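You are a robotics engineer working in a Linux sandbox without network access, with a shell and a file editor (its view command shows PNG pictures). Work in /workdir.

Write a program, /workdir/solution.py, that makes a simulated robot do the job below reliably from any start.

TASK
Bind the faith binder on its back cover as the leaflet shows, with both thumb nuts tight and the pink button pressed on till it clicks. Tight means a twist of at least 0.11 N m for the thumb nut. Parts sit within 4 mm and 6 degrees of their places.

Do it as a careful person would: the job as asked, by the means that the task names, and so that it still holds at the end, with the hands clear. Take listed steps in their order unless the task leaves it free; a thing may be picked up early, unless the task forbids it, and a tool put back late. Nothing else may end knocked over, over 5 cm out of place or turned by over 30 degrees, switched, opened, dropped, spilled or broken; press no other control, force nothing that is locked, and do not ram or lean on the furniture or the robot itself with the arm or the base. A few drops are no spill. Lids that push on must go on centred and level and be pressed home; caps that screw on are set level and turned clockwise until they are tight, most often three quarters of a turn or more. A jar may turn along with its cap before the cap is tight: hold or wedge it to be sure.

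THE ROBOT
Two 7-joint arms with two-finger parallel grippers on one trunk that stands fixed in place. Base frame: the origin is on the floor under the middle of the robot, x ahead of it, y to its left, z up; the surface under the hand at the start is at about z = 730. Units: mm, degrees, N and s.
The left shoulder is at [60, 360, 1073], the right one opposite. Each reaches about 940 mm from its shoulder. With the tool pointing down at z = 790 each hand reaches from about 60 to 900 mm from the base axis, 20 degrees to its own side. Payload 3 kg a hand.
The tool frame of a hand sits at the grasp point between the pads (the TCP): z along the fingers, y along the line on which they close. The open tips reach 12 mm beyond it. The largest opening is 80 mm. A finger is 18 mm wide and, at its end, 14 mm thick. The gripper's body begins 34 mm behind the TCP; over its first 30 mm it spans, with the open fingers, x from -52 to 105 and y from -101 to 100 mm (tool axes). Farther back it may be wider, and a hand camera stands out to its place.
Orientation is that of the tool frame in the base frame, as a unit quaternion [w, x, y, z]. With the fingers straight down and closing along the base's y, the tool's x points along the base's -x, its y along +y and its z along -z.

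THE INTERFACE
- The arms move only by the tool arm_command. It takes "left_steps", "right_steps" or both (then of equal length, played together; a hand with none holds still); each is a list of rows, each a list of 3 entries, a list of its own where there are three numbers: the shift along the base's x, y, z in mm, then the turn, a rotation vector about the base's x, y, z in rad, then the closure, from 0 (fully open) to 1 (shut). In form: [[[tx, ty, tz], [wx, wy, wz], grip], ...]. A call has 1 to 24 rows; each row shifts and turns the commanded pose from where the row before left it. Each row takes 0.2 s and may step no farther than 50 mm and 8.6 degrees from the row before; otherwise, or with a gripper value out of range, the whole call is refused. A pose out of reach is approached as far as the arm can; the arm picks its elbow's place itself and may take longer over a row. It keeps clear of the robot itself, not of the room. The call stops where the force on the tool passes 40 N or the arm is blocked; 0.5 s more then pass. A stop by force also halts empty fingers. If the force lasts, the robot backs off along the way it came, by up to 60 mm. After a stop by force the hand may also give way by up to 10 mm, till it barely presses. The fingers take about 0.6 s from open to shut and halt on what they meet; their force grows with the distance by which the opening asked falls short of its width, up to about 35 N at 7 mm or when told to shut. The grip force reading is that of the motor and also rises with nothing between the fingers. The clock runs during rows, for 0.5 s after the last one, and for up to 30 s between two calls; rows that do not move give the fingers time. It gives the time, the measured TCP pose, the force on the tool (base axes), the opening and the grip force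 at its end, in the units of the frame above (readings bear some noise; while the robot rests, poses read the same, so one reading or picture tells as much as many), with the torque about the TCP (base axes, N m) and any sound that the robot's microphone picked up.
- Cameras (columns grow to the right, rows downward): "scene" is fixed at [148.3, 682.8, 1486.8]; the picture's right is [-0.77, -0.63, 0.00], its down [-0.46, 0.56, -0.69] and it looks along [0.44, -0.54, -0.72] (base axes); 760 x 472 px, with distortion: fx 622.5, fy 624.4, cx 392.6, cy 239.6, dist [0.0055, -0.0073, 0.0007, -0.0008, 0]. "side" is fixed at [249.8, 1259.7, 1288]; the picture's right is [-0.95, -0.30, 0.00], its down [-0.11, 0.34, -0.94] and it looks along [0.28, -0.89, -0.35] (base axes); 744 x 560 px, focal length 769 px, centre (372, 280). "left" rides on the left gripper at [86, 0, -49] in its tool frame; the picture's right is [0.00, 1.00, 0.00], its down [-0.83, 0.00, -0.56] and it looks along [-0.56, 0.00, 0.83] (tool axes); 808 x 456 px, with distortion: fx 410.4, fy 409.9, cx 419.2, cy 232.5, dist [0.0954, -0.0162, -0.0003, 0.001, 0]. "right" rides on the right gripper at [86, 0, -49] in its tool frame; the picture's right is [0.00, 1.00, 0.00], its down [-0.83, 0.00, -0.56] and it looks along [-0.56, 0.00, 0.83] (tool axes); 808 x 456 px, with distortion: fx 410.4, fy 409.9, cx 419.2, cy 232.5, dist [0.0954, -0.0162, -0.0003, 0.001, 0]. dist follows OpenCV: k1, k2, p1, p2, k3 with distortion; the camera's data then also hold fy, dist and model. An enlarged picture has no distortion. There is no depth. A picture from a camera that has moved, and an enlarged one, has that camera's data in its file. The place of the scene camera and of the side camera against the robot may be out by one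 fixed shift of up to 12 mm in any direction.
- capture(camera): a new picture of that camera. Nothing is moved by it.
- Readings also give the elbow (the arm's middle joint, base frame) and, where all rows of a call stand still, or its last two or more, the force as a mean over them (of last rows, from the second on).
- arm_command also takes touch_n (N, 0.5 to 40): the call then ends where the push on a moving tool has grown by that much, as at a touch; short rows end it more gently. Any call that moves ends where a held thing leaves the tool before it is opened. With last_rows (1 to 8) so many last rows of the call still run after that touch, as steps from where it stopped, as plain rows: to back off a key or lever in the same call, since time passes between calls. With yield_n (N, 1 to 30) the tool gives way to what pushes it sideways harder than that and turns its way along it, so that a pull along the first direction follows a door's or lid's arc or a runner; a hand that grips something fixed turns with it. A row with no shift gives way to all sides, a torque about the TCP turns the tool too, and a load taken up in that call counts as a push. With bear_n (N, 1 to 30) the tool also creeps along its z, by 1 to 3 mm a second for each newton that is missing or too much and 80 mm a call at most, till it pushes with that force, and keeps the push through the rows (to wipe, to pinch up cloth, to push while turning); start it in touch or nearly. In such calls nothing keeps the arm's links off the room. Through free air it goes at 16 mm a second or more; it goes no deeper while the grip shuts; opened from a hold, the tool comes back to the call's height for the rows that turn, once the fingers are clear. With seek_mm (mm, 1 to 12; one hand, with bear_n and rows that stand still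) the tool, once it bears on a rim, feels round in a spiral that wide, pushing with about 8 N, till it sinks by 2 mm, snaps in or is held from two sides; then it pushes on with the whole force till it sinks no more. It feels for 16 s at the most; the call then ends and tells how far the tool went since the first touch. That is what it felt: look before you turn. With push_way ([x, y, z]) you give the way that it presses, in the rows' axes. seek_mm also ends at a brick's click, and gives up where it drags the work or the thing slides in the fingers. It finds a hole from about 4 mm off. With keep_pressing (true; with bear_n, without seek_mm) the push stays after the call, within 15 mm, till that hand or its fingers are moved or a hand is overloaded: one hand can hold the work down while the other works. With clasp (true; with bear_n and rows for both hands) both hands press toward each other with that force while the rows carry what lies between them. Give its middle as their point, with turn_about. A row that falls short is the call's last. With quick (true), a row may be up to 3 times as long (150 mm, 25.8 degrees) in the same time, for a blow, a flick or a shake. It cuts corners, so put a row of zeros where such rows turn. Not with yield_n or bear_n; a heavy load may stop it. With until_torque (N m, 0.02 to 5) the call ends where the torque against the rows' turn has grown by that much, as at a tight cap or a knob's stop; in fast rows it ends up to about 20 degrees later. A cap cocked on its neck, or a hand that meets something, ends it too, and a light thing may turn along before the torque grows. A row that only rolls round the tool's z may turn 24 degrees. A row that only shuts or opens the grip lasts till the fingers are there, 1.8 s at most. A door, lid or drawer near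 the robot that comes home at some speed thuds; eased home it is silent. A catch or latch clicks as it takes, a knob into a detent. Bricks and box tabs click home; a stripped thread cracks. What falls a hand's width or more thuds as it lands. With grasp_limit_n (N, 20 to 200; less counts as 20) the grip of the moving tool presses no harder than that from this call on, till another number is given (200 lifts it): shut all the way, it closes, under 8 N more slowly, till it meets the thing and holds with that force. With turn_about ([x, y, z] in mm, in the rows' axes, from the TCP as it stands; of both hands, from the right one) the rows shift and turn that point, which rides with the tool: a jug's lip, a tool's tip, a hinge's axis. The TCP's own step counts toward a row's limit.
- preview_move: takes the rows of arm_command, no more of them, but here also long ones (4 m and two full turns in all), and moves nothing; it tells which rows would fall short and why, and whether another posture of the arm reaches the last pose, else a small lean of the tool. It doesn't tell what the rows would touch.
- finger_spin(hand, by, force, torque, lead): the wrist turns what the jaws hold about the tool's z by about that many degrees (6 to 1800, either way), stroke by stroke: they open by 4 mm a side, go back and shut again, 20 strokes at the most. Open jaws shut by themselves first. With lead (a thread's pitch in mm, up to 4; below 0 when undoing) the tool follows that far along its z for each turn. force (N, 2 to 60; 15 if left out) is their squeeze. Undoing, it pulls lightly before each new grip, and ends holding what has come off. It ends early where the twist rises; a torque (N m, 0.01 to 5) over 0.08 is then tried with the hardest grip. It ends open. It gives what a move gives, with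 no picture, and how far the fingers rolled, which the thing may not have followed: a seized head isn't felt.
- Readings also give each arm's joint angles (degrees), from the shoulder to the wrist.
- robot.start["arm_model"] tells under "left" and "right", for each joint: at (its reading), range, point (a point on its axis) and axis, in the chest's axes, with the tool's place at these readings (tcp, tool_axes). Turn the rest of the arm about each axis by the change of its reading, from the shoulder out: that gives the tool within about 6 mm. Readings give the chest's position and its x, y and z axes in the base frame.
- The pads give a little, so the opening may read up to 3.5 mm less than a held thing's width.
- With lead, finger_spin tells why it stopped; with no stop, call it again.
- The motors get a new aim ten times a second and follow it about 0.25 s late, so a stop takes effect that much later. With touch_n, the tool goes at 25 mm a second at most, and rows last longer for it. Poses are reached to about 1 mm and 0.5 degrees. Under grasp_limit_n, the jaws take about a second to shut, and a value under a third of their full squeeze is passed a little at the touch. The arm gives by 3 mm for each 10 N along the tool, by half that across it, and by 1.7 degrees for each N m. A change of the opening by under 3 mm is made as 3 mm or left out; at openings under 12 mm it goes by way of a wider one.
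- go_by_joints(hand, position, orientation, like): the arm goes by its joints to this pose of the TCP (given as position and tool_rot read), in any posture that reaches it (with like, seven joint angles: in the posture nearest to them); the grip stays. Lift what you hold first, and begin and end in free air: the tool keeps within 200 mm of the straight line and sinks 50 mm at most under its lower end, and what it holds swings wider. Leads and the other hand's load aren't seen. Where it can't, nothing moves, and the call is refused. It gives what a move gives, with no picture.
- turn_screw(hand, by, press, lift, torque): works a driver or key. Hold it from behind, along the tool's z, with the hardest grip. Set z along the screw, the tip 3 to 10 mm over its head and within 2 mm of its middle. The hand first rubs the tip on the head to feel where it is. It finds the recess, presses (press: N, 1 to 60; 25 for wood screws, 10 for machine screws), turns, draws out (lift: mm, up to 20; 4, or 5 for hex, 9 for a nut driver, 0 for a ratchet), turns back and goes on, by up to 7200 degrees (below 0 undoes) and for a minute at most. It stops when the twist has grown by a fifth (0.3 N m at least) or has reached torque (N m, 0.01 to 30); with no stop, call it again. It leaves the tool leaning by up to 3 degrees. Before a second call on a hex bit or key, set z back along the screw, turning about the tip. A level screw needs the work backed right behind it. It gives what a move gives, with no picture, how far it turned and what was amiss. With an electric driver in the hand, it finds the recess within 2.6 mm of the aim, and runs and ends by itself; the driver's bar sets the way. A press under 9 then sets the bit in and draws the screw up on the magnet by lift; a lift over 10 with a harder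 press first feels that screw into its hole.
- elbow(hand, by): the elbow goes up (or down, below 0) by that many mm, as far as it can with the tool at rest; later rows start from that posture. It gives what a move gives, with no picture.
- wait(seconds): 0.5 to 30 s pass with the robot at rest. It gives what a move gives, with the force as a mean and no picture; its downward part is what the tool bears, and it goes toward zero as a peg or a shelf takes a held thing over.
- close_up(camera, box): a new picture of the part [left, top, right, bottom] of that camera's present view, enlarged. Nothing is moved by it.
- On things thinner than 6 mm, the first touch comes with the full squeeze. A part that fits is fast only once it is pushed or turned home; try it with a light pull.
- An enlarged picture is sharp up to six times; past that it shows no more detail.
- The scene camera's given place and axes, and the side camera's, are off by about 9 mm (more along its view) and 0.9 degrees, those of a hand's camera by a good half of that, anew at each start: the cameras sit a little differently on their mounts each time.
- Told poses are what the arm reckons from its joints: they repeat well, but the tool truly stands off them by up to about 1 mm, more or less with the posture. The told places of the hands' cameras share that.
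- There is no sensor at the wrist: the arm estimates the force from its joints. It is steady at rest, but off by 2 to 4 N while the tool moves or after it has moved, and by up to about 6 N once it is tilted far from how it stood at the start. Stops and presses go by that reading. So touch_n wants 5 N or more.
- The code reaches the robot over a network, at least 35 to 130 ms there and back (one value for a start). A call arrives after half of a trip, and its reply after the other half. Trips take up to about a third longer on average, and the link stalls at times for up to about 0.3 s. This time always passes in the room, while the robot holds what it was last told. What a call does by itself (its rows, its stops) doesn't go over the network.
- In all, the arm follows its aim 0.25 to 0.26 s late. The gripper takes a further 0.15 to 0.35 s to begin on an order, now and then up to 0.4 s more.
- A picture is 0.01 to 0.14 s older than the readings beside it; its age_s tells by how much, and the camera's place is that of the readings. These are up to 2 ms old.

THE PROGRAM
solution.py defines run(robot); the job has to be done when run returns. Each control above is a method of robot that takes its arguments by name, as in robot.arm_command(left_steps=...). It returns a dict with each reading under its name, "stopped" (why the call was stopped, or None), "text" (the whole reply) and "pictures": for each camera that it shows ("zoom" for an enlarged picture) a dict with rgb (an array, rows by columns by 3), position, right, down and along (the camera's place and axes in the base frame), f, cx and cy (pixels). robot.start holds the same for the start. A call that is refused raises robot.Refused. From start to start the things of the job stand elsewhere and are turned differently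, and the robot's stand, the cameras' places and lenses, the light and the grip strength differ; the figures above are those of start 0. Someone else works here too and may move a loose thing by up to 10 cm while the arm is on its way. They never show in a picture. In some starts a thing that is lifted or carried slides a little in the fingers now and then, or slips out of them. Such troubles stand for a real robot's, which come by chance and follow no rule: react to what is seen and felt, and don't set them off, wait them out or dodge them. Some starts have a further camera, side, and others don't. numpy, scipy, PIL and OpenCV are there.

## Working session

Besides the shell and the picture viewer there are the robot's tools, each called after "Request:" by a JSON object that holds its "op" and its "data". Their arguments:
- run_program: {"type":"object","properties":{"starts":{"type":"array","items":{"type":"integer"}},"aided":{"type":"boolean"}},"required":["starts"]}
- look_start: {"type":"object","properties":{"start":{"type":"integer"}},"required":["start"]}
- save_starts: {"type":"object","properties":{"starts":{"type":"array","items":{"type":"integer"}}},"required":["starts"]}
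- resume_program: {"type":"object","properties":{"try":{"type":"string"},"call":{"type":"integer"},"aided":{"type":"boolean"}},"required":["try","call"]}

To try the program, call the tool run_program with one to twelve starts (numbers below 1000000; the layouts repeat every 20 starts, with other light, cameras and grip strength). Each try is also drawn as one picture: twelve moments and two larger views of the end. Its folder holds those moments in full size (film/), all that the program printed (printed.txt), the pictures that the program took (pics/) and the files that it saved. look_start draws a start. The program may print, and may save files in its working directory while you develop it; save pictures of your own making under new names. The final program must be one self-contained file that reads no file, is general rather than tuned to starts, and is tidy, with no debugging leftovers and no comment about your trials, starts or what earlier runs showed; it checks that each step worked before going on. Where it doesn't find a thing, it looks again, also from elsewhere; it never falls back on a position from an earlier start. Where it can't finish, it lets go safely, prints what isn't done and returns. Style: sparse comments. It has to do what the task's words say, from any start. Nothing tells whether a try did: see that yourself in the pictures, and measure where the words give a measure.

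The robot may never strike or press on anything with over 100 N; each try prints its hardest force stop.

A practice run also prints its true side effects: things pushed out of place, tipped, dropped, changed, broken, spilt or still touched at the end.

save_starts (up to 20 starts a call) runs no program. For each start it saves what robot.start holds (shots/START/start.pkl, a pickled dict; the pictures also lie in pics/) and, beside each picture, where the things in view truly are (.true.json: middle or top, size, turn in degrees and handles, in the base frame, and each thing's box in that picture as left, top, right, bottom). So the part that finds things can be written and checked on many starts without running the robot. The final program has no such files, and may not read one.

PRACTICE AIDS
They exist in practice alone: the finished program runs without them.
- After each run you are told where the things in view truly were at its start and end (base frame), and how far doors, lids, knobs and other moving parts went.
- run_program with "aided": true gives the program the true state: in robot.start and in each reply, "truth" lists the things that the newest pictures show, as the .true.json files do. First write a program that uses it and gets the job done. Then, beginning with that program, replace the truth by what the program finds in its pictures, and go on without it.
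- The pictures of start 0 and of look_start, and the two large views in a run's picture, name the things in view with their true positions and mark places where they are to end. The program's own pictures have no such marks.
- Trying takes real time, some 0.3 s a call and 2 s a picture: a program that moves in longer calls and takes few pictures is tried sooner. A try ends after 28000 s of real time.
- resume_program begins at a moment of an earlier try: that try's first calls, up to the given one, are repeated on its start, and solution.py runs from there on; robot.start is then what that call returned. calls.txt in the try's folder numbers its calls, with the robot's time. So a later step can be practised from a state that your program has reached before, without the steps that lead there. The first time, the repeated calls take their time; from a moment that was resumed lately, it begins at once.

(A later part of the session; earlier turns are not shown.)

```bash
cd /workdir && sed -n 1,420p solution.py
```

```text
"""Binds the faith binder: pages and spacers onto the two posts, then cover, thumb nuts and button."""
from copy import copy
from dataclasses import dataclass
from functools import partial
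from itertools import islice

import cv2
import numpy as np
from scipy import ndimage, optimize
from scipy.spatial.transform import Rotation

TABLE, MAT = 730.0, 738.0
TIP = 12.0
UP = np.array([0.0, 0.0, 1.0])
STILL = np.zeros(3), np.zeros(3)


class Trouble(Exception):
    """A step did not work; it can be tried again after a new look."""


class Lost(Trouble):
    """A thing is not where it was thought to be."""


def vec(*v):
    return np.array(v, float)


def unit(v):
    return v / np.linalg.norm(v, axis=-1, keepdims=True)


def norm(v):
    return float(np.linalg.norm(v))


def turn(rotvec):
    return Rotation.from_rotvec(rotvec).as_matrix()


def spin(degrees):
    return turn(UP * np.radians(degrees))


def tip(degrees):
    return turn(vec(0, np.radians(degrees), 0))


def azimuth(v):
    return float(np.degrees(np.arctan2(v[1], v[0])))


def wrap(degrees):
    return (degrees + 180) % 360 - 180


def lean(axis):
    return float(np.degrees(np.arccos(min(1.0, abs(axis[2])))))


def tool(yaw, pitch=0.0, roll=0.0):
    """Fingers down, camera side toward yaw; a positive pitch raises the camera side."""
    return spin(yaw) @ np.diag([1.0, -1.0, -1.0]) @ Rotation.from_euler("YX", [pitch, roll], degrees=True).as_matrix()


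def angles(R):
    yaw, pitch, roll = Rotation.from_matrix(R @ np.diag([1.0, -1.0, -1.0])).as_euler("ZYX", degrees=True)
    return vec(yaw, -pitch, roll)


@dataclass
class Pose:
    p: np.ndarray
    R: np.ndarray

    def __matmul__(self, other):
        return Pose(self.p + self.R @ other.p, self.R @ other.R)

    def __call__(self, points):
        return np.asarray(points, float) @ self.R.T + self.p

    def inverse(self):
        return Pose(-self.R.T @ self.p, self.R.T)

    def shifted(self, by):
        return Pose(self.p + by, self.R)

    def nudged(self, step):
        return Pose(self.p + step[:3], turn(step[3:]) @ self.R)


@dataclass(eq=False)
class Thing:
    model: object
    pose: Pose


class View:
    """A pinhole picture with its camera's pose."""

    def __init__(self, picture, fix, gain):
        axes = np.column_stack([picture[k] for k in ("right", "down", "along")])
        self.told = Pose(np.array(picture["position"], float), Rotation.from_matrix(axes).as_matrix())
        self.f, self.centre = picture["f"], vec(picture["cx"], picture["cy"])
        self.raw = np.asarray(picture["rgb"], np.uint8)
        self.size = vec(*self.raw.shape[1::-1])
        self.correct(fix, gain)

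    def correct(self, fix, gain):
        self.camera, self.gain, self.rgb = self.told @ fix, gain, self.raw * gain.astype(np.float32)

    def project(self, points):
        local = (np.asarray(points, float) - self.camera.p) @ self.camera.R
        return local[..., :2] / np.maximum(local[..., 2:], 1e-3) * self.f + self.centre

    def ray(self, pixels):
        flat = (np.asarray(pixels, float) - self.centre) / self.f
        return unit(np.concatenate([flat, np.ones_like(flat[..., :1])], -1)) @ self.camera.R.T

    def on_plane(self, pixels, z):
        ray = self.ray(pixels)
        return self.camera.p + ray * (z - self.camera.p[2]) / ray[..., 2:]

    def inside(self, pixels, margin=1):
        return np.all((pixels >= margin) & (pixels <= self.size - 1 - margin), -1)

    def sample(self, pixels, image=None):
        pixels = np.clip(pixels, -1e4, 1e4).astype(np.float32)
        return cv2.remap(self.rgb if image is None else image, pixels[..., 0], pixels[..., 1], cv2.INTER_LINEAR)

    def scale(self, point):
        """Pixels per mm at a point."""
        return self.f / max(1.0, (point - self.camera.p) @ self.camera.R[:, 2])


class Plan:
    """A level plane, as a raster with rows along x and columns along y."""

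    def __init__(self, low, high, step, z=MAT):
        self.low, self.step, self.z = np.array(low, float), step, z
        self.shape = tuple(np.ceil((np.array(high) - self.low) / step).astype(int))

    def point(self, cells):
        flat = self.low + np.asarray(cells, float) * self.step
        return np.concatenate([flat, np.full_like(flat[..., :1], self.z)], -1)

    def cell(self, points):
        return (np.asarray(points, float)[..., :2] - self.low) / self.step

    def points(self):
        return self.point(np.moveaxis(np.indices(self.shape), 0, -1))

    def draw(self, view, points):
        """The picture at some of the plane's points, and where it is valid."""
        pixels = view.project(points)
        blur = 0.4 * view.scale(points.mean((0, 1))) * self.step
        image = cv2.GaussianBlur(view.rgb, (0, 0), blur) if blur > 0.6 else view.rgb
        return view.sample(pixels, image), view.inside(pixels) & ~behind_fingers(view, points)


def behind(eye, points, xs, ys, zs):
    """Which points a box hides from an eye."""
    a, b = [(np.array(corner) - eye) / (points - eye + 1e-6) for corner in zip(xs, ys, zs)]
    enter, leave = np.minimum(a, b).max(-1), np.maximum(a, b).min(-1)
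    return (enter < leave) & (enter < 1) & (leave > 0)


def behind_fingers(view, points, margin=4.0):
    eye, points = view.hand.inverse()(view.camera.p), view.hand.inverse()(points)
    ys = vec(view.opening / 2 - margin, view.opening / 2 + 26 + margin)
    return np.any([behind(eye, points, (-10 - margin, 10 + margin), side * ys, (-60, TIP + margin)) for side in (-1, 1)], 0)


def shared_marks(views, middle):
    """For each pair of pictures of the mat, the rays to the marks that both show."""
    plan = Plan(middle[:2] - 230, middle[:2] + 230, 0.7)
    sift, matcher = cv2.SIFT_create(1500), cv2.BFMatcher(crossCheck=True)
    found = []
    for view in views:
        image, valid = plan.draw(view, plan.points())
        grey = np.clip(image.mean(-1) * 150 / np.median(image[valid]), 0, 255).astype(np.uint8)
        marks, codes = sift.detectAndCompute(grey, ndimage.binary_erosion(valid, iterations=10).astype(np.uint8))
        found.append((plan.point(np.reshape([m.pt[::-1] for m in marks], (-1, 2))), codes))
    pairs = []
    for i, j in zip(*np.triu_indices(len(views), 1)):
        matches = matcher.match(found[i][1], found[j][1]) if len(found[i][0]) and len(found[j][0]) else []
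        a, b = found[i][0][[m.queryIdx for m in matches]], found[j][0][[m.trainIdx for m in matches]]
        close = np.linalg.norm(a - b, axis=1) < 40
        if close.sum() < 15:
            continue
        agree = cv2.findHomography(a[close, :2], b[close, :2], cv2.RANSAC, 1.5)[1].ravel() > 0
        if agree.sum() >= 15:
            pairs.append([(view.told, view.ray(view.project(spots[close][agree])) @ view.camera.R)
                          for view, spots in ((views[i], a), (views[j], b))])
    if len(pairs) < len(views):
        raise Trouble("too few marks were seen to check the camera")
    return pairs


def post_tops(fix, sights):
    """Where rays to the two posts pass the height of their tops, for each place that they were seen from."""
    rays = [((told @ fix).p, (told @ fix).R @ ray) for told, ray in sights]
    return np.reshape([eye + ray * (POST_TOP - eye[2]) / ray[2] for eye, ray in rays], (-1, 2, 3))


def calibrate(pairs, sights=()):
    """The correction of a hand camera's mounting that makes its pictures agree."""

    def misses(x):
        fix = Pose(x[:3], turn(x[3:] / 100))
        out = [x[:3] / 10, x[3:] / 2]
        for pair in pairs:
            (p, u), (q, v) = [((told @ fix).p, rays @ (told @ fix).R.T) for told, rays in pair]
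            across = np.cross(u, v)
            weight = 4 / np.sqrt(len(u))
            height = p[2] + u[:, 2] * np.sum(np.cross(q - p, v) * across, 1) / np.sum(across ** 2, 1)
            out += [weight * (unit(across) @ (q - p)) / 0.4, weight * (height - MAT - 3) / 2.5]
        if sights:
            tops = post_tops(fix, sights)
            out += [(np.linalg.norm(tops[:, 0] - tops[:, 1], axis=1) - POST_GAP) / 0.03, (tops - tops.mean(0)).ravel() / 0.06]
        return np.concatenate(out)

    x = optimize.least_squares(misses, np.zeros(6)).x
    x = optimize.least_squares(misses, x, loss="soft_l1", f_scale=0.5).x
    return Pose(x[:3], turn(x[3:] / 100))


def white_balance(view):
    """Gains that make the bare table, the brighter part of the view, a neutral light grey."""
    pixels = view.raw[::4, ::4].reshape(-1, 3).astype(float)
    light = pixels.mean(1)
    table = np.median(pixels[(light > np.percentile(light, 55)) & (pixels.max(1) < 250)], 0)
    return 190 / table


def ring(radius, z, count, middle=(0, 0)):
    a = np.linspace(0, 2 * np.pi, count, endpoint=False)
    out = np.column_stack([np.cos(a), np.sin(a), 0 * a])
    return out * radius + [*middle, z], np.cross(UP, out)


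def line(a, b, count):
    a, b = np.array(a, float), np.array(b, float)
    return np.linspace(a, b, count), np.tile(unit(b - a), (count, 1))


def joined(pieces):
    return [np.concatenate(column) for column in zip(*pieces)]


def toward(eye, points, z):
    """Where the lines from some points to an eye pass a height."""
    return points + (eye - points) * (z - points[:, 2:]) / (eye[2] - points[:, 2:])


def flanks(eye, radius, low, high, count):
    if norm(eye[:2]) < 0.2 * norm(eye):
        return []
    half = np.degrees(np.arccos(radius / norm(eye[:2])))
    feet = [spin(azimuth(eye) + side * half)[:, 0] * radius for side in (-1, 1)]
    return [line(foot + UP * low, foot + UP * high, count) for foot in feet]


def cylinder(eye, radius, low, high):
    """The edges of a cylinder along z that an eye sees."""
    pieces = flanks(eye, radius, low + 0.5, high - 0.5, int(high - low))
    for z, open_to_eye in ((low, eye[2] < low), (high, eye[2] > high)):
        points, tangents = ring(radius, z, 48)
        keep = open_to_eye | (points[:, :2] @ eye[:2] > radius ** 2)
        pieces.append((points[keep], tangents[keep]))
    return joined(pieces)


@dataclass(frozen=True)
class Drum:
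    """A round part. Its frame lies in its middle, with z along its axis."""
    name: str
    colour: str
    radius: float
    height: float
    rings: tuple
    collar: tuple = (0, 0)
    either_way: bool = False
    bevel: float = 0.0

    @property
    def width(self):
        return 2 * self.radius

    def outline(self, eye):
        high = self.height / 2
        shoulder = self.collar[1] - high
        points, tangents = cylinder(eye, self.radius, shoulder, high - self.bevel)
        rounded = (self.bevel > 0) & (eye[2] > high) & (points[:, 2] == high - self.bevel) & (points[:, :2] @ eye[:2] > self.radius ** 2)
        pieces = [(points[~rounded], tangents[~rounded])]
        if self.collar[1]:
            points, tangents = cylinder(eye, self.collar[0], -high, shoulder)
            keep = (eye[2] < shoulder) | (np.linalg.norm(toward(eye, points, shoulder)[:, :2], axis=1) > self.radius)
            pieces.append((points[keep], tangents[keep]))
        if abs(eye[2]) > 0.2 * norm(eye):
            pieces.append(ring(self.rings[int(eye[2] < 0)], np.sign(eye[2]) * high, 32))
        return joined(pieces)

    def hull(self):
        high = self.height / 2
        rims = (self.radius, high), (self.radius, self.collar[1] - high), (self.collar[0] or self.radius, -high)
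        return np.vstack([ring(radius, z, 24)[0] for radius, z in rims])

    def tilt(self, R):
        return lean(R[:, 2]) if self.either_way or R[2, 2] > 0 else 180 - lean(R[:, 2])

    def attitudes(self):
        tilts = (30, 55, 90) if self.either_way else (30, 55, 90, 130)
        leaning = [spin(yaw) @ tip(tilt) for tilt in tilts for yaw in range(0, 360, 20)]
        return [np.eye(3), tip(180)][:2 - self.either_way] + leaning

    def footprint(self):
        return np.vstack([ring(radius, 0, 12)[0] for radius in (8, 26)])


@dataclass(frozen=True)
class Pin:
    """The chamfered end of a post or stud. Its frame lies in the middle of its top."""
    radius: float
    chamfer: float
    length: float

    def outline(self, eye):
        rim, tangents = ring(self.radius, -self.chamfer, 40)
        top = ring(self.radius - self.chamfer, 0, 40)[0]
        facing = unit(rim * [1, 1, 0]) @ unit(eye)
        slope = facing + unit(eye)[2]
        side, end = (facing < 0) & (slope > 0), slope <= 0
        return joined([(rim[side], tangents[side]), (top[end], tangents[end])]
                      + flanks(eye, self.radius, -self.length, -self.chamfer, 12))


@dataclass(frozen=True)
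class Sheet:
    """A page or cover. Its frame lies in the middle of its top face, with x toward the holes.

    patches are (colour, weight, x range, y range), the first one its main colour; knob is the box of its ornament.
    """
    name: str
    half: tuple
    thickness: float
    margin: float = 12.0
    patches: tuple = ()
    knob: tuple = ()

    @property
    def width(self):
        return np.ptp(self.knob[1])

    @property
    def holes(self):
        return np.array([[self.half[0] - self.margin, side * POST_GAP / 2, 0] for side in (-1, 1)])

    def outline(self, eye):
        x, y = self.half
        corners = [vec(x, y, 0), vec(-x, y, 0), vec(-x, -y, 0), vec(x, -y, 0)]
        pieces = []
        for a, b in zip(corners, np.roll(corners, 1, 0)):
            inset, count = 6 * unit(b - a), max(32, int(norm(b - a) / 4))
            pieces.append(line(a + inset, b - inset, count))
            if unit(eye - a) @ unit(a + b) > 0.15:
                pieces.append(line(a + inset - UP * self.thickness, b - inset - UP * self.thickness, count // 2))
        for middle in self.holes if self.knob else ():
            points, tangents = ring(HOLE, -self.thickness, 24, middle[:2])
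            keep = np.linalg.norm(toward(eye, points, 0) - middle, axis=1) < HOLE - 0.6
            pieces += [ring(HOLE, 0, 32, middle[:2]), (points[keep], tangents[keep])]
        return joined(pieces)

    def hull(self):
        x, y = self.half
        return block((-x, x), (-y, y), (-self.thickness, -self.thickness), 12)

    footprint = hull

    def tilt(self, R):
        return lean(R[:, 2])


def block(xs, ys, zs, step):
    """A lattice of points that fills a box."""
    axes = [np.linspace(low, high, 1 + int(np.ceil((high - low) / step))) for low, high in (xs, ys, zs)]
    return np.stack(np.meshgrid(*axes), -1).reshape(-1, 3)


def edges(view, points, tangents, reach):
    """Looks across a model's edges, that many mm each way, for the edges in the picture."""
    pixels = view.project(points)
    along = unit(view.project(points + 0.1 * tangents) - pixels + 1e-9)
    across = along[:, ::-1] * [-1, 1]
    scale = view.scale(points.mean(0))
    span = max(reach * scale, 3.0)
    stride = max(0.5, span / 14)
    offsets = np.arange(-np.ceil(span / stride) - 5, np.ceil(span / stride) + 6) * stride
    profile = sum(view.sample(pixels[:, None] + offsets[:, None] * across[:, None] + k * stride * along[:, None])
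                  for k in (-3, -1.5, 0, 1.5, 3))
    profile = np.log(profile / 5 + 25)
    profile += 1.5 * (profile - profile.mean(-1, keepdims=True))
    width = max(1.3, 1.0 / stride)
    slope = np.linalg.norm(ndimage.gaussian_filter1d(profile, width, axis=1, order=1), axis=-1) * width * 2.5
    best = 5 + np.argmax((np.minimum(slope, 0.5 + 0.2 * slope) * np.exp(-(offsets / span) ** 2))[:, 5:-5], 1)
    rows = np.arange(len(points))
    for _ in range(2):
        best = np.clip(best + np.sign(slope[rows, best + 1] - slope[rows, best - 1]).astype(int)
                       * (slope[rows, best] < np.maximum(slope[rows, best + 1], slope[rows, best - 1])), 2, len(offsets) - 3)
    before, peak, after = (slope[rows, best + k] for k in (-1, 0, 1))
    shift = offsets[best] + stride * np.clip((after - before) / np.maximum(2 * (2 * peak - before - after), 1e-6), -1, 1)
    seen = view.inside(pixels, min(span, 8)) & view.inside(pixels + shift[:, None] * across, 3)
    seen &= ~behind_fingers(view, points, 0.3)
    return across, shift / scale, np.clip((peak - 0.04) / 0.12, 0, 1) * seen, seen


def fit(model, pose, views, reaches=(3, 2, 1.2, 0.7, 0.4), give=(30, 30, 30, 30, 30, 30)):
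    """Moves a model's pose till its edges lie on those in the views.
```

```bash
cd /workdir && sed -n 420,900p solution.py
```

```text
    give tells how far it may depart from the first guess, in mm and degrees.
    Returns the pose and the share of its edges that was found.
    """
    stiffness = 1 / (np.array(give, float) * np.r_[1, 1, 1, np.radians([1, 1, 1])])
    total = np.zeros(6)
    for reach in np.repeat(reaches, 2):
        slopes, misses, weights, found = [], [], [], []
        for view in views:
            points, tangents = model.outline(pose.inverse()(view.camera.p))
            points, tangents = pose(points), tangents @ pose.R.T
            across, miss, strength, seen = edges(view, points, tangents, reach)
            scale = view.scale(points.mean(0))
            pull = np.column_stack([np.sum((view.project(points + 0.01 * e) - view.project(points)) * across, 1)
                                    for e in np.eye(3)]) / 0.01 / scale
            tolerance = max(reach / 3, 0.6 / scale)
            slopes.append(np.hstack([pull, np.cross(points - pose.p, pull)]))
            misses.append(miss)
            weights.append(np.column_stack([strength, np.full(len(miss), tolerance)]))
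            found.append((strength * np.exp(-(miss / max(0.25, 1.2 / scale)) ** 2))[seen])
        slopes, misses, (strength, tolerance) = np.vstack(slopes), np.concatenate(misses), np.vstack(weights).T
        step = np.zeros(6)
        for _ in range(4):
            weight = strength / (1 + ((misses - slopes @ step) / tolerance) ** 2) ** 2 / (2 * tolerance) ** 2
            step = np.linalg.solve(slopes.T * weight @ slopes + np.diag(stiffness ** 2),
                                   slopes.T * weight @ misses - stiffness ** 2 * total)
        pose, total = pose.nudged(step), total + step
    found = np.concatenate(found)
    return pose, float(found.sum() / max(len(found), 20))


def search(model, guesses, views, radius, **options):
    """Fits a model near the best of some guesses, each of which may be that many mm off."""
    view = views[0]
    grain = 2.5 if isinstance(model, Drum) else 1.0
    zoom = min(1.0, grain / view.scale(guesses[0].p))
    hue = hues(cv2.resize(view.rgb, None, fx=zoom, fy=zoom, interpolation=cv2.INTER_AREA))
    image = cv2.GaussianBlur(hue * np.float32([1.5, 1.5, 1]), (0, 0), 0.8)
    gx, gy = (cv2.Sobel(image, -1, *order) / 8 for order in ((1, 0), (0, 1)))
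    maps = np.array([np.linalg.norm(gx * np.cos(a) + gy * np.sin(a), axis=-1) for a in np.arange(8) * np.pi / 8])
    maps = np.tanh((maps - np.roll(maps, 4, 0)).clip(0) / 0.04)
    pad = int(radius * grain) + 1
    maps = np.pad(maps, ((0, 0), (pad, pad), (pad, pad)))
    paint = np.pad(likeness(hue, model.colour), pad) if isinstance(model, Drum) else None

    def tally(layers, pixels):
        cells = np.rint((pixels + 0.5) * zoom - 0.5).astype(int)
        return sum(layer[y:y + 2 * pad + 1, x:x + 2 * pad + 1] for layer, (x, y) in zip(layers, cells)) / len(cells)

    ranked = []
    for guess in guesses:
        points, tangents = model.outline(guess.inverse()(view.camera.p))
        pixels = view.project(guess(points))
        keep = view.inside(pixels, 1 + 1 / zoom) & ~behind_fingers(view, guess(points), 0.3)
        if keep.sum() < 12:
            continue
        along = view.project(guess(points + 0.1 * tangents)) - pixels
        bins = np.rint(np.arctan2(along[:, 0], -along[:, 1]) * 8 / np.pi).astype(int) % 8
        score = tally([maps[k] for k in bins[keep]], pixels[keep])
        if paint is not None:
            middle = view.project(guess.p)
            score += 0.4 * tally([paint] * keep.sum(), np.clip(0.8 * pixels[keep] + 0.2 * middle, 0, view.size - 1 - 1 / zoom))
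        row, column = np.unravel_index(np.argmax(score), score.shape)
        place = view.on_plane(view.project(guess.p) + vec(column - pad, row - pad) / zoom, guess.p[2])
        ranked.append((score.max(), Pose(place, guess.R)))
    ranked.sort(key=lambda item: -item[0])
    fits = [fit(model, pose, views, **options) for _, pose in ranked[:6]]
    return max(fits, key=lambda item: item[1], default=(guesses[0], 0.0))


def marks(view, sheet, pose, margin):
    """Marks of a sheet's print, as places in its frame and their descriptors."""
    plan = Plan(-vec(*sheet.half) - margin, vec(*sheet.half) + margin, 0.22, 0.0)
    points = plan.points()
    image, valid = plan.draw(view, pose(points))
    eye = pose.inverse()(view.camera.p)
    valid &= ~behind(eye, points, *(np.array(sheet.knob) + [-2, 2]), (-1, KNOB + 1))
    grey = np.log(image.mean(-1) + 20)
    grey = np.clip(128 + 200 * (grey - cv2.GaussianBlur(grey, (0, 0), 12)), 0, 255).astype(np.uint8)
    mask = ndimage.binary_erosion(valid, iterations=6).astype(np.uint8)
    found, codes = cv2.SIFT_create(2500, contrastThreshold=0.012, edgeThreshold=20).detectAndCompute(grey, mask)
    return plan.point(np.reshape([mark.pt[::-1] for mark in found], (-1, 2))), codes


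def follow(sheet, known, view, guess):
    """A sheet's pose, from marks of its print whose places are known. Returns it and how many marks agree."""
    places, codes = marks(view, sheet, guess, 8)
    matches = cv2.BFMatcher(crossCheck=True).match(known[1], codes) if len(places) and len(known[0]) else []
    pairs = [(known[0][m.queryIdx], places[m.trainIdx]) for m in matches]
    pairs = np.array([pair for pair in pairs if norm(pair[0] - pair[1]) < 25])
    if len(pairs) < 12:
        return guess, 0
    agree = cv2.findHomography(pairs[:, 0, :2], pairs[:, 1, :2], cv2.RANSAC, 0.3, maxIters=5000)[1].ravel() > 0
    points, pixels = pairs[agree, 0], view.project(guess(pairs[agree, 1]))

    def misses(x):
        return np.r_[(view.project(guess.nudged(x)(points)) - pixels).ravel(), x * [0.02, 0.02, 0.02, 1, 1, 1]]

    x = optimize.least_squares(misses, np.zeros(6), x_scale=[1, 1, 1, 0.02, 0.02, 0.02], loss="soft_l1").x
    return guess.nudged(x), int(np.sum(np.linalg.norm(misses(x)[:-6].reshape(-1, 2), axis=1) < 1.5))


def seek_sheet(sheet, guess, view, radius, yaws):
    """Fits a sheet that lies about flat, at first with its stitching and other thin dark lines wiped out."""
    plain = copy(view)
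    plain.rgb = cv2.morphologyEx(view.rgb, cv2.MORPH_CLOSE, disc(max(2.0, 1.4 * view.scale(guess.p))))
    guesses = [Pose(guess.p + UP * z, spin(yaw) @ guess.R) for yaw in yaws for z in (0, -4, -8, 4)]
    pose = search(sheet, guesses, [plain], radius, reaches=(5, 3, 2, 1))[0]
    return fit(sheet, pose, [view], (0.8, 0.5, 0.3))


HOLE, POST_GAP, KNOB = 4.0, 80.0, 10.0
POST_TOP = MAT + 72
TIGHT = 0.2

# Colours as log(red / green), log(blue / green) and log brightness, and the spread of their hue and brightness.
COLOURS = {
    "mat": (-0.06, 0.04, 4.85, 0.045, 0.45), "table": (0.0, 0.0, 5.25, 0.06, 0.6),
    "white": (0.0, -0.01, 5.42, 0.06, 0.25), "black": (0.0, 0.0, 4.1, 0.15, 0.45),
    "teal": (-0.43, 0.06, 4.92, 0.12, 0.5), "mint": (-0.245, -0.07, 5.1, 0.08, 0.4),
    "yellow": (0.18, -0.68, 5.09, 0.2, 0.4), "arc": (0.13, -0.14, 5.17, 0.14, 0.4),
    "pink": (0.22, -0.04, 5.3, 0.08, 0.4), "red": (0.57, -0.04, 4.94, 0.2, 0.5),
    "orange": (0.1, -0.17, 5.32, 0.12, 0.4), "wood": (0.15, -0.23, 4.95, 0.12, 0.9),
    "brass": (0.17, -0.62, 4.9, 0.26, 1.2), "rose": (0.29, -0.03, 5.1, 0.12, 0.8),
}

SPACER = Drum("spacer", "wood", 8.0, 10.0, (3.5, 3.5), either_way=True)
NUT = Drum("thumb nut", "brass", 10.9, 12.0, (3.2, 3.2), (7.0, 3.0))
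BUTTON = Drum("button", "rose", 12.0, 10.0, (10.0, 3.0), bevel=0.5)
POST, STUD = Pin(3.0, 1.2, 10.0), Pin(2.8, 1.1, 3.5)
STUD_TOP = vec(-12, 40, 5)

PAGE, COVER = (57, 74), (60, 78)
GREEN = Sheet("green page", PAGE, 3.0, 11.0, (("mint", 2, (-57, 57), (-74, 74)), ("black", 1, (-22, -8), (-6, 6))),
              ((-38, 8), (-17, 17)))
YELLOW = Sheet("yellow page", PAGE, 3.0, 11.0, (("yellow", 2, (-57, 57), (-74, 74)), ("white", 1, (-26, -4), (-11, 11))),
               ((-35, 5), (-18.5, 18.5)))
RAINBOW = Sheet("rainbow page", PAGE, 3.0, 11.0, (("mint", 2, (-52, 52), (21, 69)), ("arc", 1, (-26, -4), (-6, 4)),
                                            ("white", 1, (12, 52), (-69, 16))), ((-37, 7), (-11, 11)))
STRIPED = Sheet("striped page", PAGE, 3.0, 11.0, (("pink", 2, (-52, 52), (-69, -44)), ("red", 1, (-25, -5), (-10, 4)),
                                            ("orange", 1, (12, 50), (-2, 27))), ((-36, 6), (-18.5, 20)))
FRONT = Sheet("front cover", COVER, 4.0, 12.0, (("teal", 2, (-60, 60), (-78, 78)), ("white", 1, (-32, 8), (-25, 1))),
              ((-39, 15), (-31, 7)))
BACK = Sheet("back cover", COVER, 4.0, 12.0, (("teal", 2, (-60, 60), (-78, 78)),) + tuple(
    ("wood", 0.25, xs, ys) for xs in ((-64, -44), (44, 64)) for ys in ((-85, -81), (81, 85))))
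CUTTING_MAT = Sheet("mat", (400, 160), MAT - TABLE)
PAGES = GREEN, YELLOW, RAINBOW, STRIPED

# The gripper in its own frame: the body's underside, the camera's, and the wrist.
HAND = np.vstack([block((-52, 38), (-101, 101), (-34, -34), 10), block((38, 105), (-24, 24), (-34, -34), 10),
                  block((-55, 105), (-45, 45), (-100, -70), 30), block((-70, 70), (-70, 70), (-250, -130), 40)])
FINGER = np.vstack([block((-9, 9), (0, thickness), (z, z), 3) for z, thickness in ((TIP, 14), (0, 17), (-12, 21), (-24, 26))])


def fingers(opening):
    finger = FINGER + [0, opening / 2, 0]
    return np.vstack([finger, finger * [1, -1, 1]])


LIKELY = 0.52


def hues(rgb):
    red, green, blue = np.moveaxis(np.log(rgb + 12), -1, 0)
    return np.stack([red - green, blue - green, (red + green + blue) / 3], -1)


def likeness(hue, colour):
    *mean, spread, shade = COLOURS[colour]
    off = (hue - np.float32(mean)) / np.float32([spread, spread, shade])
    return np.exp(-np.sum(off ** 2, -1) ** 1.5)


def within(points, xs, ys, margin=0.0):
    return ((points[..., 0] > xs[0] - margin) & (points[..., 0] < xs[1] + margin)
            & (points[..., 1] > ys[0] - margin) & (points[..., 1] < ys[1] + margin))


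def span(half):
    return (-half[0], half[0]), (-half[1], half[1])


def disc(radius):
    cells = np.arange(-int(radius), int(radius) + 1)
    return (np.hypot(*np.meshgrid(cells, cells)) <= radius).astype(np.uint8)


def pattern(sheet):
    """Points on and around a sheet, with the colours that they should or should not have."""
    out = []
    for colour, weight, xs, ys in sheet.patches:
        z = KNOB if sheet.knob and within(np.array([xs, ys]).T, *sheet.knob).all() else 0
        out.append((colour, weight, block((xs[0] + 1, xs[1] - 1), (ys[0] + 1, ys[1] - 1), (z, z), 9 if z == 0 else 4)))
    colour, weight, xs, ys = sheet.patches[0]
    if sheet.knob:
        out[0] = colour, weight, out[0][2][~within(out[0][2], *sheet.knob, 2)]
    around = block((xs[0] - 4, xs[1] + 4), (ys[0] - 4, ys[1] + 4), (0, 0), 9)
    return out + [(colour, -1, around[~within(around, xs, ys, 3)])]


def identify(pose, view):
    """Which sheet lies at a pose, going by its colours."""
    image = cv2.blur(view.rgb, (9, 9))

    def match(colour, points):
        pixels = view.project(pose(points))
        seen = view.inside(pixels) & ~behind_fingers(view, pose(points))
        hue = hues(view.sample(pixels[None], image))[0]
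        hue[:, 2] = (hue[:, 2] + COLOURS[colour][2]) / 2
        return (likeness(hue, colour)[seen].sum() + 0.3) / (seen.sum() + 1)

    def score(sheet):
        matches, weights = zip(*[(match(colour, points), weight) for colour, weight, points in pattern(sheet)[:-1]])
        return np.average(matches, weights=weights)

    return max((*PAGES, FRONT), key=score)


@dataclass
class Relief:
    """Heights as they are, widened by about 2 mm and by 9 mm, and the distance to the nearest obstacle."""
    height: np.ndarray
    near: np.ndarray
    wide: np.ndarray
    room: np.ndarray


class Bench:
    """What the hand cameras have seen of the table: a picture from above, the things in it and their heights."""

    def __init__(self):
        self.plan = Plan((190, -720), (1100, 760), 1.5)
        self.points = self.plan.points()
        self.mat = self.binder = self.hue = self.glare = self.grade = self.relief = None
        self.loose, self.doubtful, self.stack, self.top = [], [], [BACK], MAT + BACK.thickness

    def window(self, points, margin):
        cells = self.plan.cell(points).reshape(-1, 2)
        pad = margin / self.plan.step
        low = np.clip(cells.min(0) - pad, 0, np.array(self.plan.shape) - 2).astype(int)
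        high = np.clip(cells.max(0) + pad + 1, low + 2, self.plan.shape).astype(int)
        return np.s_[low[0]:high[0], low[1]:high[1]]

    def at(self, raster, points):
        cells = np.clip(np.rint(self.plan.cell(points)).astype(int), 0, np.array(self.plan.shape) - 1)
        return raster[cells[..., 0], cells[..., 1]]

    def cover(self, points, margin=0.0):
        """The cells under some points' convex hull."""
        part = self.window(points, margin + 3)
        corners = cv2.convexHull(np.rint(8 * (self.plan.cell(points) - [part[0].start, part[1].start])[:, ::-1]).astype(np.int32))
        mask = cv2.fillConvexPoly(np.zeros(self.points[part].shape[:2], np.uint8), corners, 1, shift=3)
        rows, columns = np.nonzero(cv2.dilate(mask, disc(margin / self.plan.step)))
        return rows + part[0].start, columns + part[1].start

    def boxes(self, margin=2):
        """The stack, the posts, the jig and the top ornament, as boxes in the binder's frame."""
        high = self.top - self.binder.p[2]
        boxes = [(*span(vec(*COVER) + margin), (-4, high))]
        boxes += [((x - 11, x + 11), (y - 11, y + 11), (0, POST_TOP - self.binder.p[2])) for x, y, _ in BACK.holes]
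        boxes += [(*span(vec(*COVER) + 9), (-4, -1))]
        return boxes + ([(*self.stack[-1].knob, (0, high + KNOB))] if self.stack[-1].knob else [])

    def hides(self, eye, point):
        local = self.binder.inverse()
        return any(behind(local(eye), local(point), *box) for box in self.boxes())

    def beside(self, points):
        """How far some points lie outside the binder's outline."""
        return np.linalg.norm((np.abs(self.binder.inverse()(points)[..., :2]) - COVER).clip(0), axis=-1)

    def under(self, thing):
        """The sheet that a small part lies on, loose or on top of the stack, if any."""
        for sheet in [*self.loose, Thing(self.stack[-1], self.binder)]:
            if isinstance(sheet.model, Sheet) and within(sheet.pose.inverse()(thing.pose.p), *span(sheet.model.half), 3):
                return sheet.model
        return None

    def compose(self, views):
        """Lays pictures side by side, each where it looks down best."""
        self.hue = np.zeros(self.plan.shape + (3,), np.float32) + np.float32(COLOURS["table"][:3])
        self.grade, self.glare = np.zeros(self.plan.shape, np.float32), np.zeros(self.plan.shape, bool)
        surface = self.points.copy()
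        if self.binder:
            surface[self.cover(self.binder(BACK.hull())) + (2,)] = self.top + 5
        for view in views:
            rays = view.ray(block((0, view.size[0]), (0, view.size[1]), (0, 0), 200)[:, :2])
            drop = view.camera.p[2] - MAT
            part = self.window(view.camera.p + rays * drop / np.maximum(-rays[:, 2:], 0.3), 5)
            points = surface[part]
            image, valid = self.plan.draw(view, points)
            if len(self.stack) > 1:
                local = self.binder.inverse()
                valid &= ~np.any([behind(local(view.camera.p), local(points), *box) for box in self.boxes(7)[:3]], 0)
            distance = np.linalg.norm(points - view.camera.p, axis=-1)
            grade = valid * (drop / distance) ** 2 * np.minimum(1.5, (450 / distance) ** 0.5)
            better = grade > self.grade[part]
            self.hue[part][better], self.grade[part][better] = hues(image)[better], grade[better]
            self.glare[part][better] = image[better, 0] > 245 * view.gain[0]

    def find_mat(self):
        mask = (cv2.blur(likeness(self.hue, "mat"), (7, 7)) > 0.55).astype(np.uint8)
        labels, count = ndimage.label(cv2.morphologyEx(mask, cv2.MORPH_OPEN, disc(3)))
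        areas = np.bincount(labels.ravel())[1:]
        if not count or areas.max() * self.plan.step ** 2 < 40000:
            raise Trouble("the mat was not found")
        cells = np.argwhere(np.isin(labels, 1 + np.flatnonzero(areas > areas.max() / 5)))
        middle, (a, b), angle = cv2.minAreaRect(cells.astype(np.float32))
        yaw = 90 + wrap(2 * (angle + (90 if b > a else 0) - 90)) / 2
        return Pose(self.plan.point(middle), spin(yaw))

    def furnish(self, mat):
        """Notes what stands fixed around the mat: the leaflet behind it, the walls, the table's edge."""
        self.mat = mat
        local = mat.inverse()(self.points)
        along, ahead = local[..., 0], -local[..., 1]
        self.ground = np.where(within(local, *span(CUTTING_MAT.half)), MAT, TABLE).astype(np.float32)
        self.leaflet = (np.abs(along) < 225) & (ahead > CUTTING_MAT.half[1] + 6)
        self.fixed = np.where(self.leaflet, np.clip(MAT + 1.75 * (ahead - 173), MAT, 1000), self.ground).astype(np.float32)
        self.fixed[(along < -590) | (ahead > 360)] = 2000
        self.brink = (ahead < -370) | (np.abs(along) > 520)

    def trim_mat(self, view, point):
        """Corrects the mat's place from a close look, if a point lies near its edge."""
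        if abs(np.max(np.abs(self.mat.inverse()(point)[:2]) - CUTTING_MAT.half)) < 30:
            mat, score = fit(CUTTING_MAT, self.mat, [view], (4, 2, 1), (3, 3, 0.01, 0.01, 0.01, 0.01))
            if score > 0.3 and norm(mat.p - self.mat.p) < 5:
                self.furnish(mat)

    def find_sheet(self, sheet):
        """The level pose at which a sheet's colours match best, and how well."""
        marks = pattern(sheet)
        rasters = {colour: likeness(cv2.blur(self.hue, (3, 3)), colour) for colour, _, _ in marks}
        for colour in {"pink", "white", "orange"} & set(rasters):
            rasters[colour] = np.maximum(rasters[colour], 0.7 * (self.glare & (self.ground == MAT)))
        main = rasters[marks[0][0]]
        main[self.leaflet] = 0
        if self.binder and self.stack[-1].patches[0][0] == marks[0][0]:
            main[self.cover(self.binder(BACK.hull()))] *= 0.5
        total = sum(weight for _, weight, _ in marks if weight > 0)
        centre = marks[0][2].mean(0)

        def best(spots, yaws):
            scores = [sum(weight * self.at(rasters[colour], spots[:, None] + (points - centre) @ spin(yaw).T).mean(1)
                          for colour, weight, points in marks) / total for yaw in yaws]
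            yaw, spot = np.unravel_index(np.argmax(scores), np.shape(scores))
            return spots[spot], yaws[yaw], np.max(scores)

        spots = self.points[::4, ::4][cv2.blur(main, (13, 13))[::4, ::4] > 0.35]
        if not len(spots):
            return None, 0.0
        spot, yaw, _ = best(spots, np.arange(0, 360, 7.5))
        spot, yaw, score = best(spot + block((-6, 6), (-6, 6), (0, 0), 1.5), yaw + np.arange(-7.5, 8, 1.5))
        return Pose(spot - spin(yaw) @ centre + UP * sheet.thickness, spin(yaw)), score

    def find_drums(self):
        """Places that have the colour and size of a small part: (how well, model, place)."""
        step = self.plan.step
        barred = self.leaflet | (self.grade == 0)
        local = self.binder.inverse()(self.points)
        jig = within(local, *span(COVER), 11) & (np.abs(local[..., 0]) > 32) & (np.abs(local[..., 1]) > 50)
        barred |= jig & ~within(local, *span(COVER), -6)
        for hole in BACK.holes:
            barred |= np.linalg.norm(local - hole, axis=-1) < 13
        printed = within(local, *span(COVER), 8)
        for sheet in [*self.loose, Thing(self.stack[-1], self.binder)]:
            printed[self.cover(sheet.pose(sheet.model.hull()), 1)] = True
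            if sheet.model.knob:
                barred[self.cover(sheet.pose(block(*sheet.model.knob, (0, 0), 99)), 7)] = True
        found = []
        for drum in (SPACER, NUT, BUTTON):
            like = likeness(self.hue, drum.colour)
            if drum is not SPACER:
                tinted = self.hue[..., 1] < -0.08 if drum is NUT else (self.hue[..., 1] > -0.08) & (self.hue[..., 0] > 0.06)
                like = np.maximum(like, (self.glare & ~printed) * np.where(tinted, 1, 0.5))
            inner, gap, outer = (disc(r / step) for r in (drum.radius - 0.5, drum.radius + 6, drum.radius + 11))
            outer = outer - np.pad(gap, (len(outer) - len(gap)) // 2)
            inside, outside = (cv2.filter2D(like.astype(np.float32), -1, k / k.sum()) for k in (inner, outer))
            score = (inside - 1.6 * outside) * ~barred * np.where(printed, 0.4, 1)
            peaks = (score == cv2.dilate(score, disc(drum.radius / step))) & (score > 0.15)
            found += [(value, drum, place) for value, place in zip(score[peaks], self.points[peaks])]
        kept = []
        for item in sorted(found, key=lambda item: -item[0] * item[1].radius):
            rivals = [other for other in kept if other[0] > LIKELY or other[1] is item[1]]
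            if all(norm(item[2] - other[2]) > 0.75 * (item[1].radius + other[1].radius) for other in rivals):
                kept.append(item)
        return kept

    def take_stock(self):
        """Lists the loose parts; fainter likenesses are kept as doubtful, anything else coloured as clutter."""
        self.loose, self.doubtful = [], []
        for sheet in (*PAGES, FRONT):
            pose, score = (None, 0) if sheet in self.stack else self.find_sheet(sheet)
            if score > 0.35:
                self.loose.append(Thing(sheet, pose))
        self.clutter = np.hypot(self.hue[..., 0] + 0.03, self.hue[..., 1] - 0.02) > 0.14
        self.clutter |= self.glare & within(self.mat.inverse()(self.points), *span(CUTTING_MAT.half), -8)
        self.clutter[self.cover(self.binder(BACK.hull()), 22)] = False
        found = sorted(self.find_drums(), key=lambda item: -item[0])
        self.update(cluttered=False)
        for score, drum, place in found:
            place = np.r_[place[:2], self.at(self.relief.height, place) + drum.height / 2]
            (self.loose if score > LIKELY else self.doubtful).append(Thing(drum, Pose(place, np.eye(3))))
        for thing in self.loose:
            self.clutter[self.cover(thing.pose(thing.model.hull()), 14)] = False
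        self.clutter = ndimage.binary_opening(self.clutter & ~self.leaflet, disc(2))
        self.update()

    def update(self, spare=None, cluttered=True):
        """Works out the heights, with one thing left out."""
        height = self.fixed.copy()
        solids = [self.binder(block(*box, 999)) for box in self.boxes()]
        for thing in self.loose:
            if thing is spare:
                continue
            solids.append(thing.pose(thing.model.hull()))
            if isinstance(thing.model, Sheet):
                solids[-1] = solids[-1] + UP * thing.model.thickness
                solids.append(thing.pose(block(*thing.model.knob, (KNOB, KNOB), 99)))
        for points in solids:
            cells = self.cover(points)
            height[cells] = np.maximum(height[cells], points[:, 2].max())
        if cluttered:
            height[self.clutter] = np.maximum(height[self.clutter], MAT + 25)
        bare = (height == self.ground) & (self.grade > 0) & ~self.brink
        self.relief = Relief(height, cv2.dilate(height, disc(1.5)), cv2.dilate(height, disc(6)),
                             cv2.distanceTransform(bare.astype(np.uint8), cv2.DIST_L2, 3) * self.plan.step)

    def clearance(self, pose, opening, load=None):
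        """How high a hand, with what it holds, is above whatever lies under it."""
        shapes = [(fingers(opening), self.relief.near), (HAND, self.relief.wide)]
        if load:
            shapes.append((load.pose(load.model.hull()), self.relief.wide))
        return min(np.min(pose(points)[:, 2] - self.at(height, pose(points))) for points, height in shapes)


UPPER_ARM, FOREARM, FOREARM_KINK, WRIST_OFFSET, HAND_LENGTH = 326.6, 392.8, np.radians(12.1), 88.0, 207.0


class Arm:
    def __init__(self, robot, name, bench):
        self.robot, self.name, self.bench = robot, name, bench
        self.side = 1 if name == "left" else -1
        self.shoulder = vec(*robot.start["chest position"]) + robot.start["arm_model"][name]["point"][0]
        self.fix, self.gain = Pose(np.zeros(3), np.eye(3)), np.ones(3)
        self.lens = robot.start["pictures"][name]
        self.closure, self.load, self.other, self.parked = 0.0, None, None, False
        self.posts = {}
        self.read(robot.start)
        self.aim = self.pose
        self.mounts = [self.pose.inverse() @ View(self.lens, self.fix, self.gain).told]
        self.told_mount = self.mounts[0]

    def read(self, reply):
        w, *xyz = reply[self.name + "_tool_rot"]
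        self.pose = Pose(vec(*reply[self.name + "_position"]), Rotation.from_quat([*xyz, w]).as_matrix())
        self.width = reply[self.name + "_width"]
        self.force = vec(*reply[self.name + "_wrist_force"])
        self.joints, self.reply = reply[self.name + "_joint angles"], reply
        return reply

    @property
    def mount(self):
        return self.told_mount @ self.fix

    def wrist(self, pose):
        """How far the wrist is from the shoulder, and the last three joints' angles, with the elbow straight up."""
        rolls = np.arange(-215.0, 145.0, 2)
        along, sweep = pose.R[:, 2], np.radians(self.side * rolls)[:, None]
        offset = -np.cos(sweep) * pose.R[:, 0] - np.sin(sweep) * pose.R[:, 1]
        wrist = pose([0, 0, -HAND_LENGTH]) - WRIST_OFFSET * offset - self.shoulder
        reach, ahead = np.linalg.norm(wrist, axis=1), unit(wrist * [1, 1, 0])
        bend = np.arccos(np.clip((reach ** 2 + FOREARM ** 2 - UPPER_ARM ** 2) / (2 * reach * FOREARM), -1, 1))
        slope = (np.arcsin(wrist[:, 2] / reach) - bend - FOREARM_KINK)[:, None]
        forearm, hinge = ahead * np.cos(slope) + UP * np.sin(slope), np.cross(offset, along)
        square = hinge[:, 1] * ahead[:, 0] - hinge[:, 0] * ahead[:, 1]
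        k = np.argmin(np.abs(np.sum(forearm * hinge, 1)) + (square < 0) - 0.02 * square)
        fold = np.arctan2(forearm[k] @ offset[k], forearm[k] @ along)
        return reach[k], np.degrees(np.arccos(min(1.0, square[k]))), np.degrees(fold), rolls[k]

    def strain(self, pose):
```

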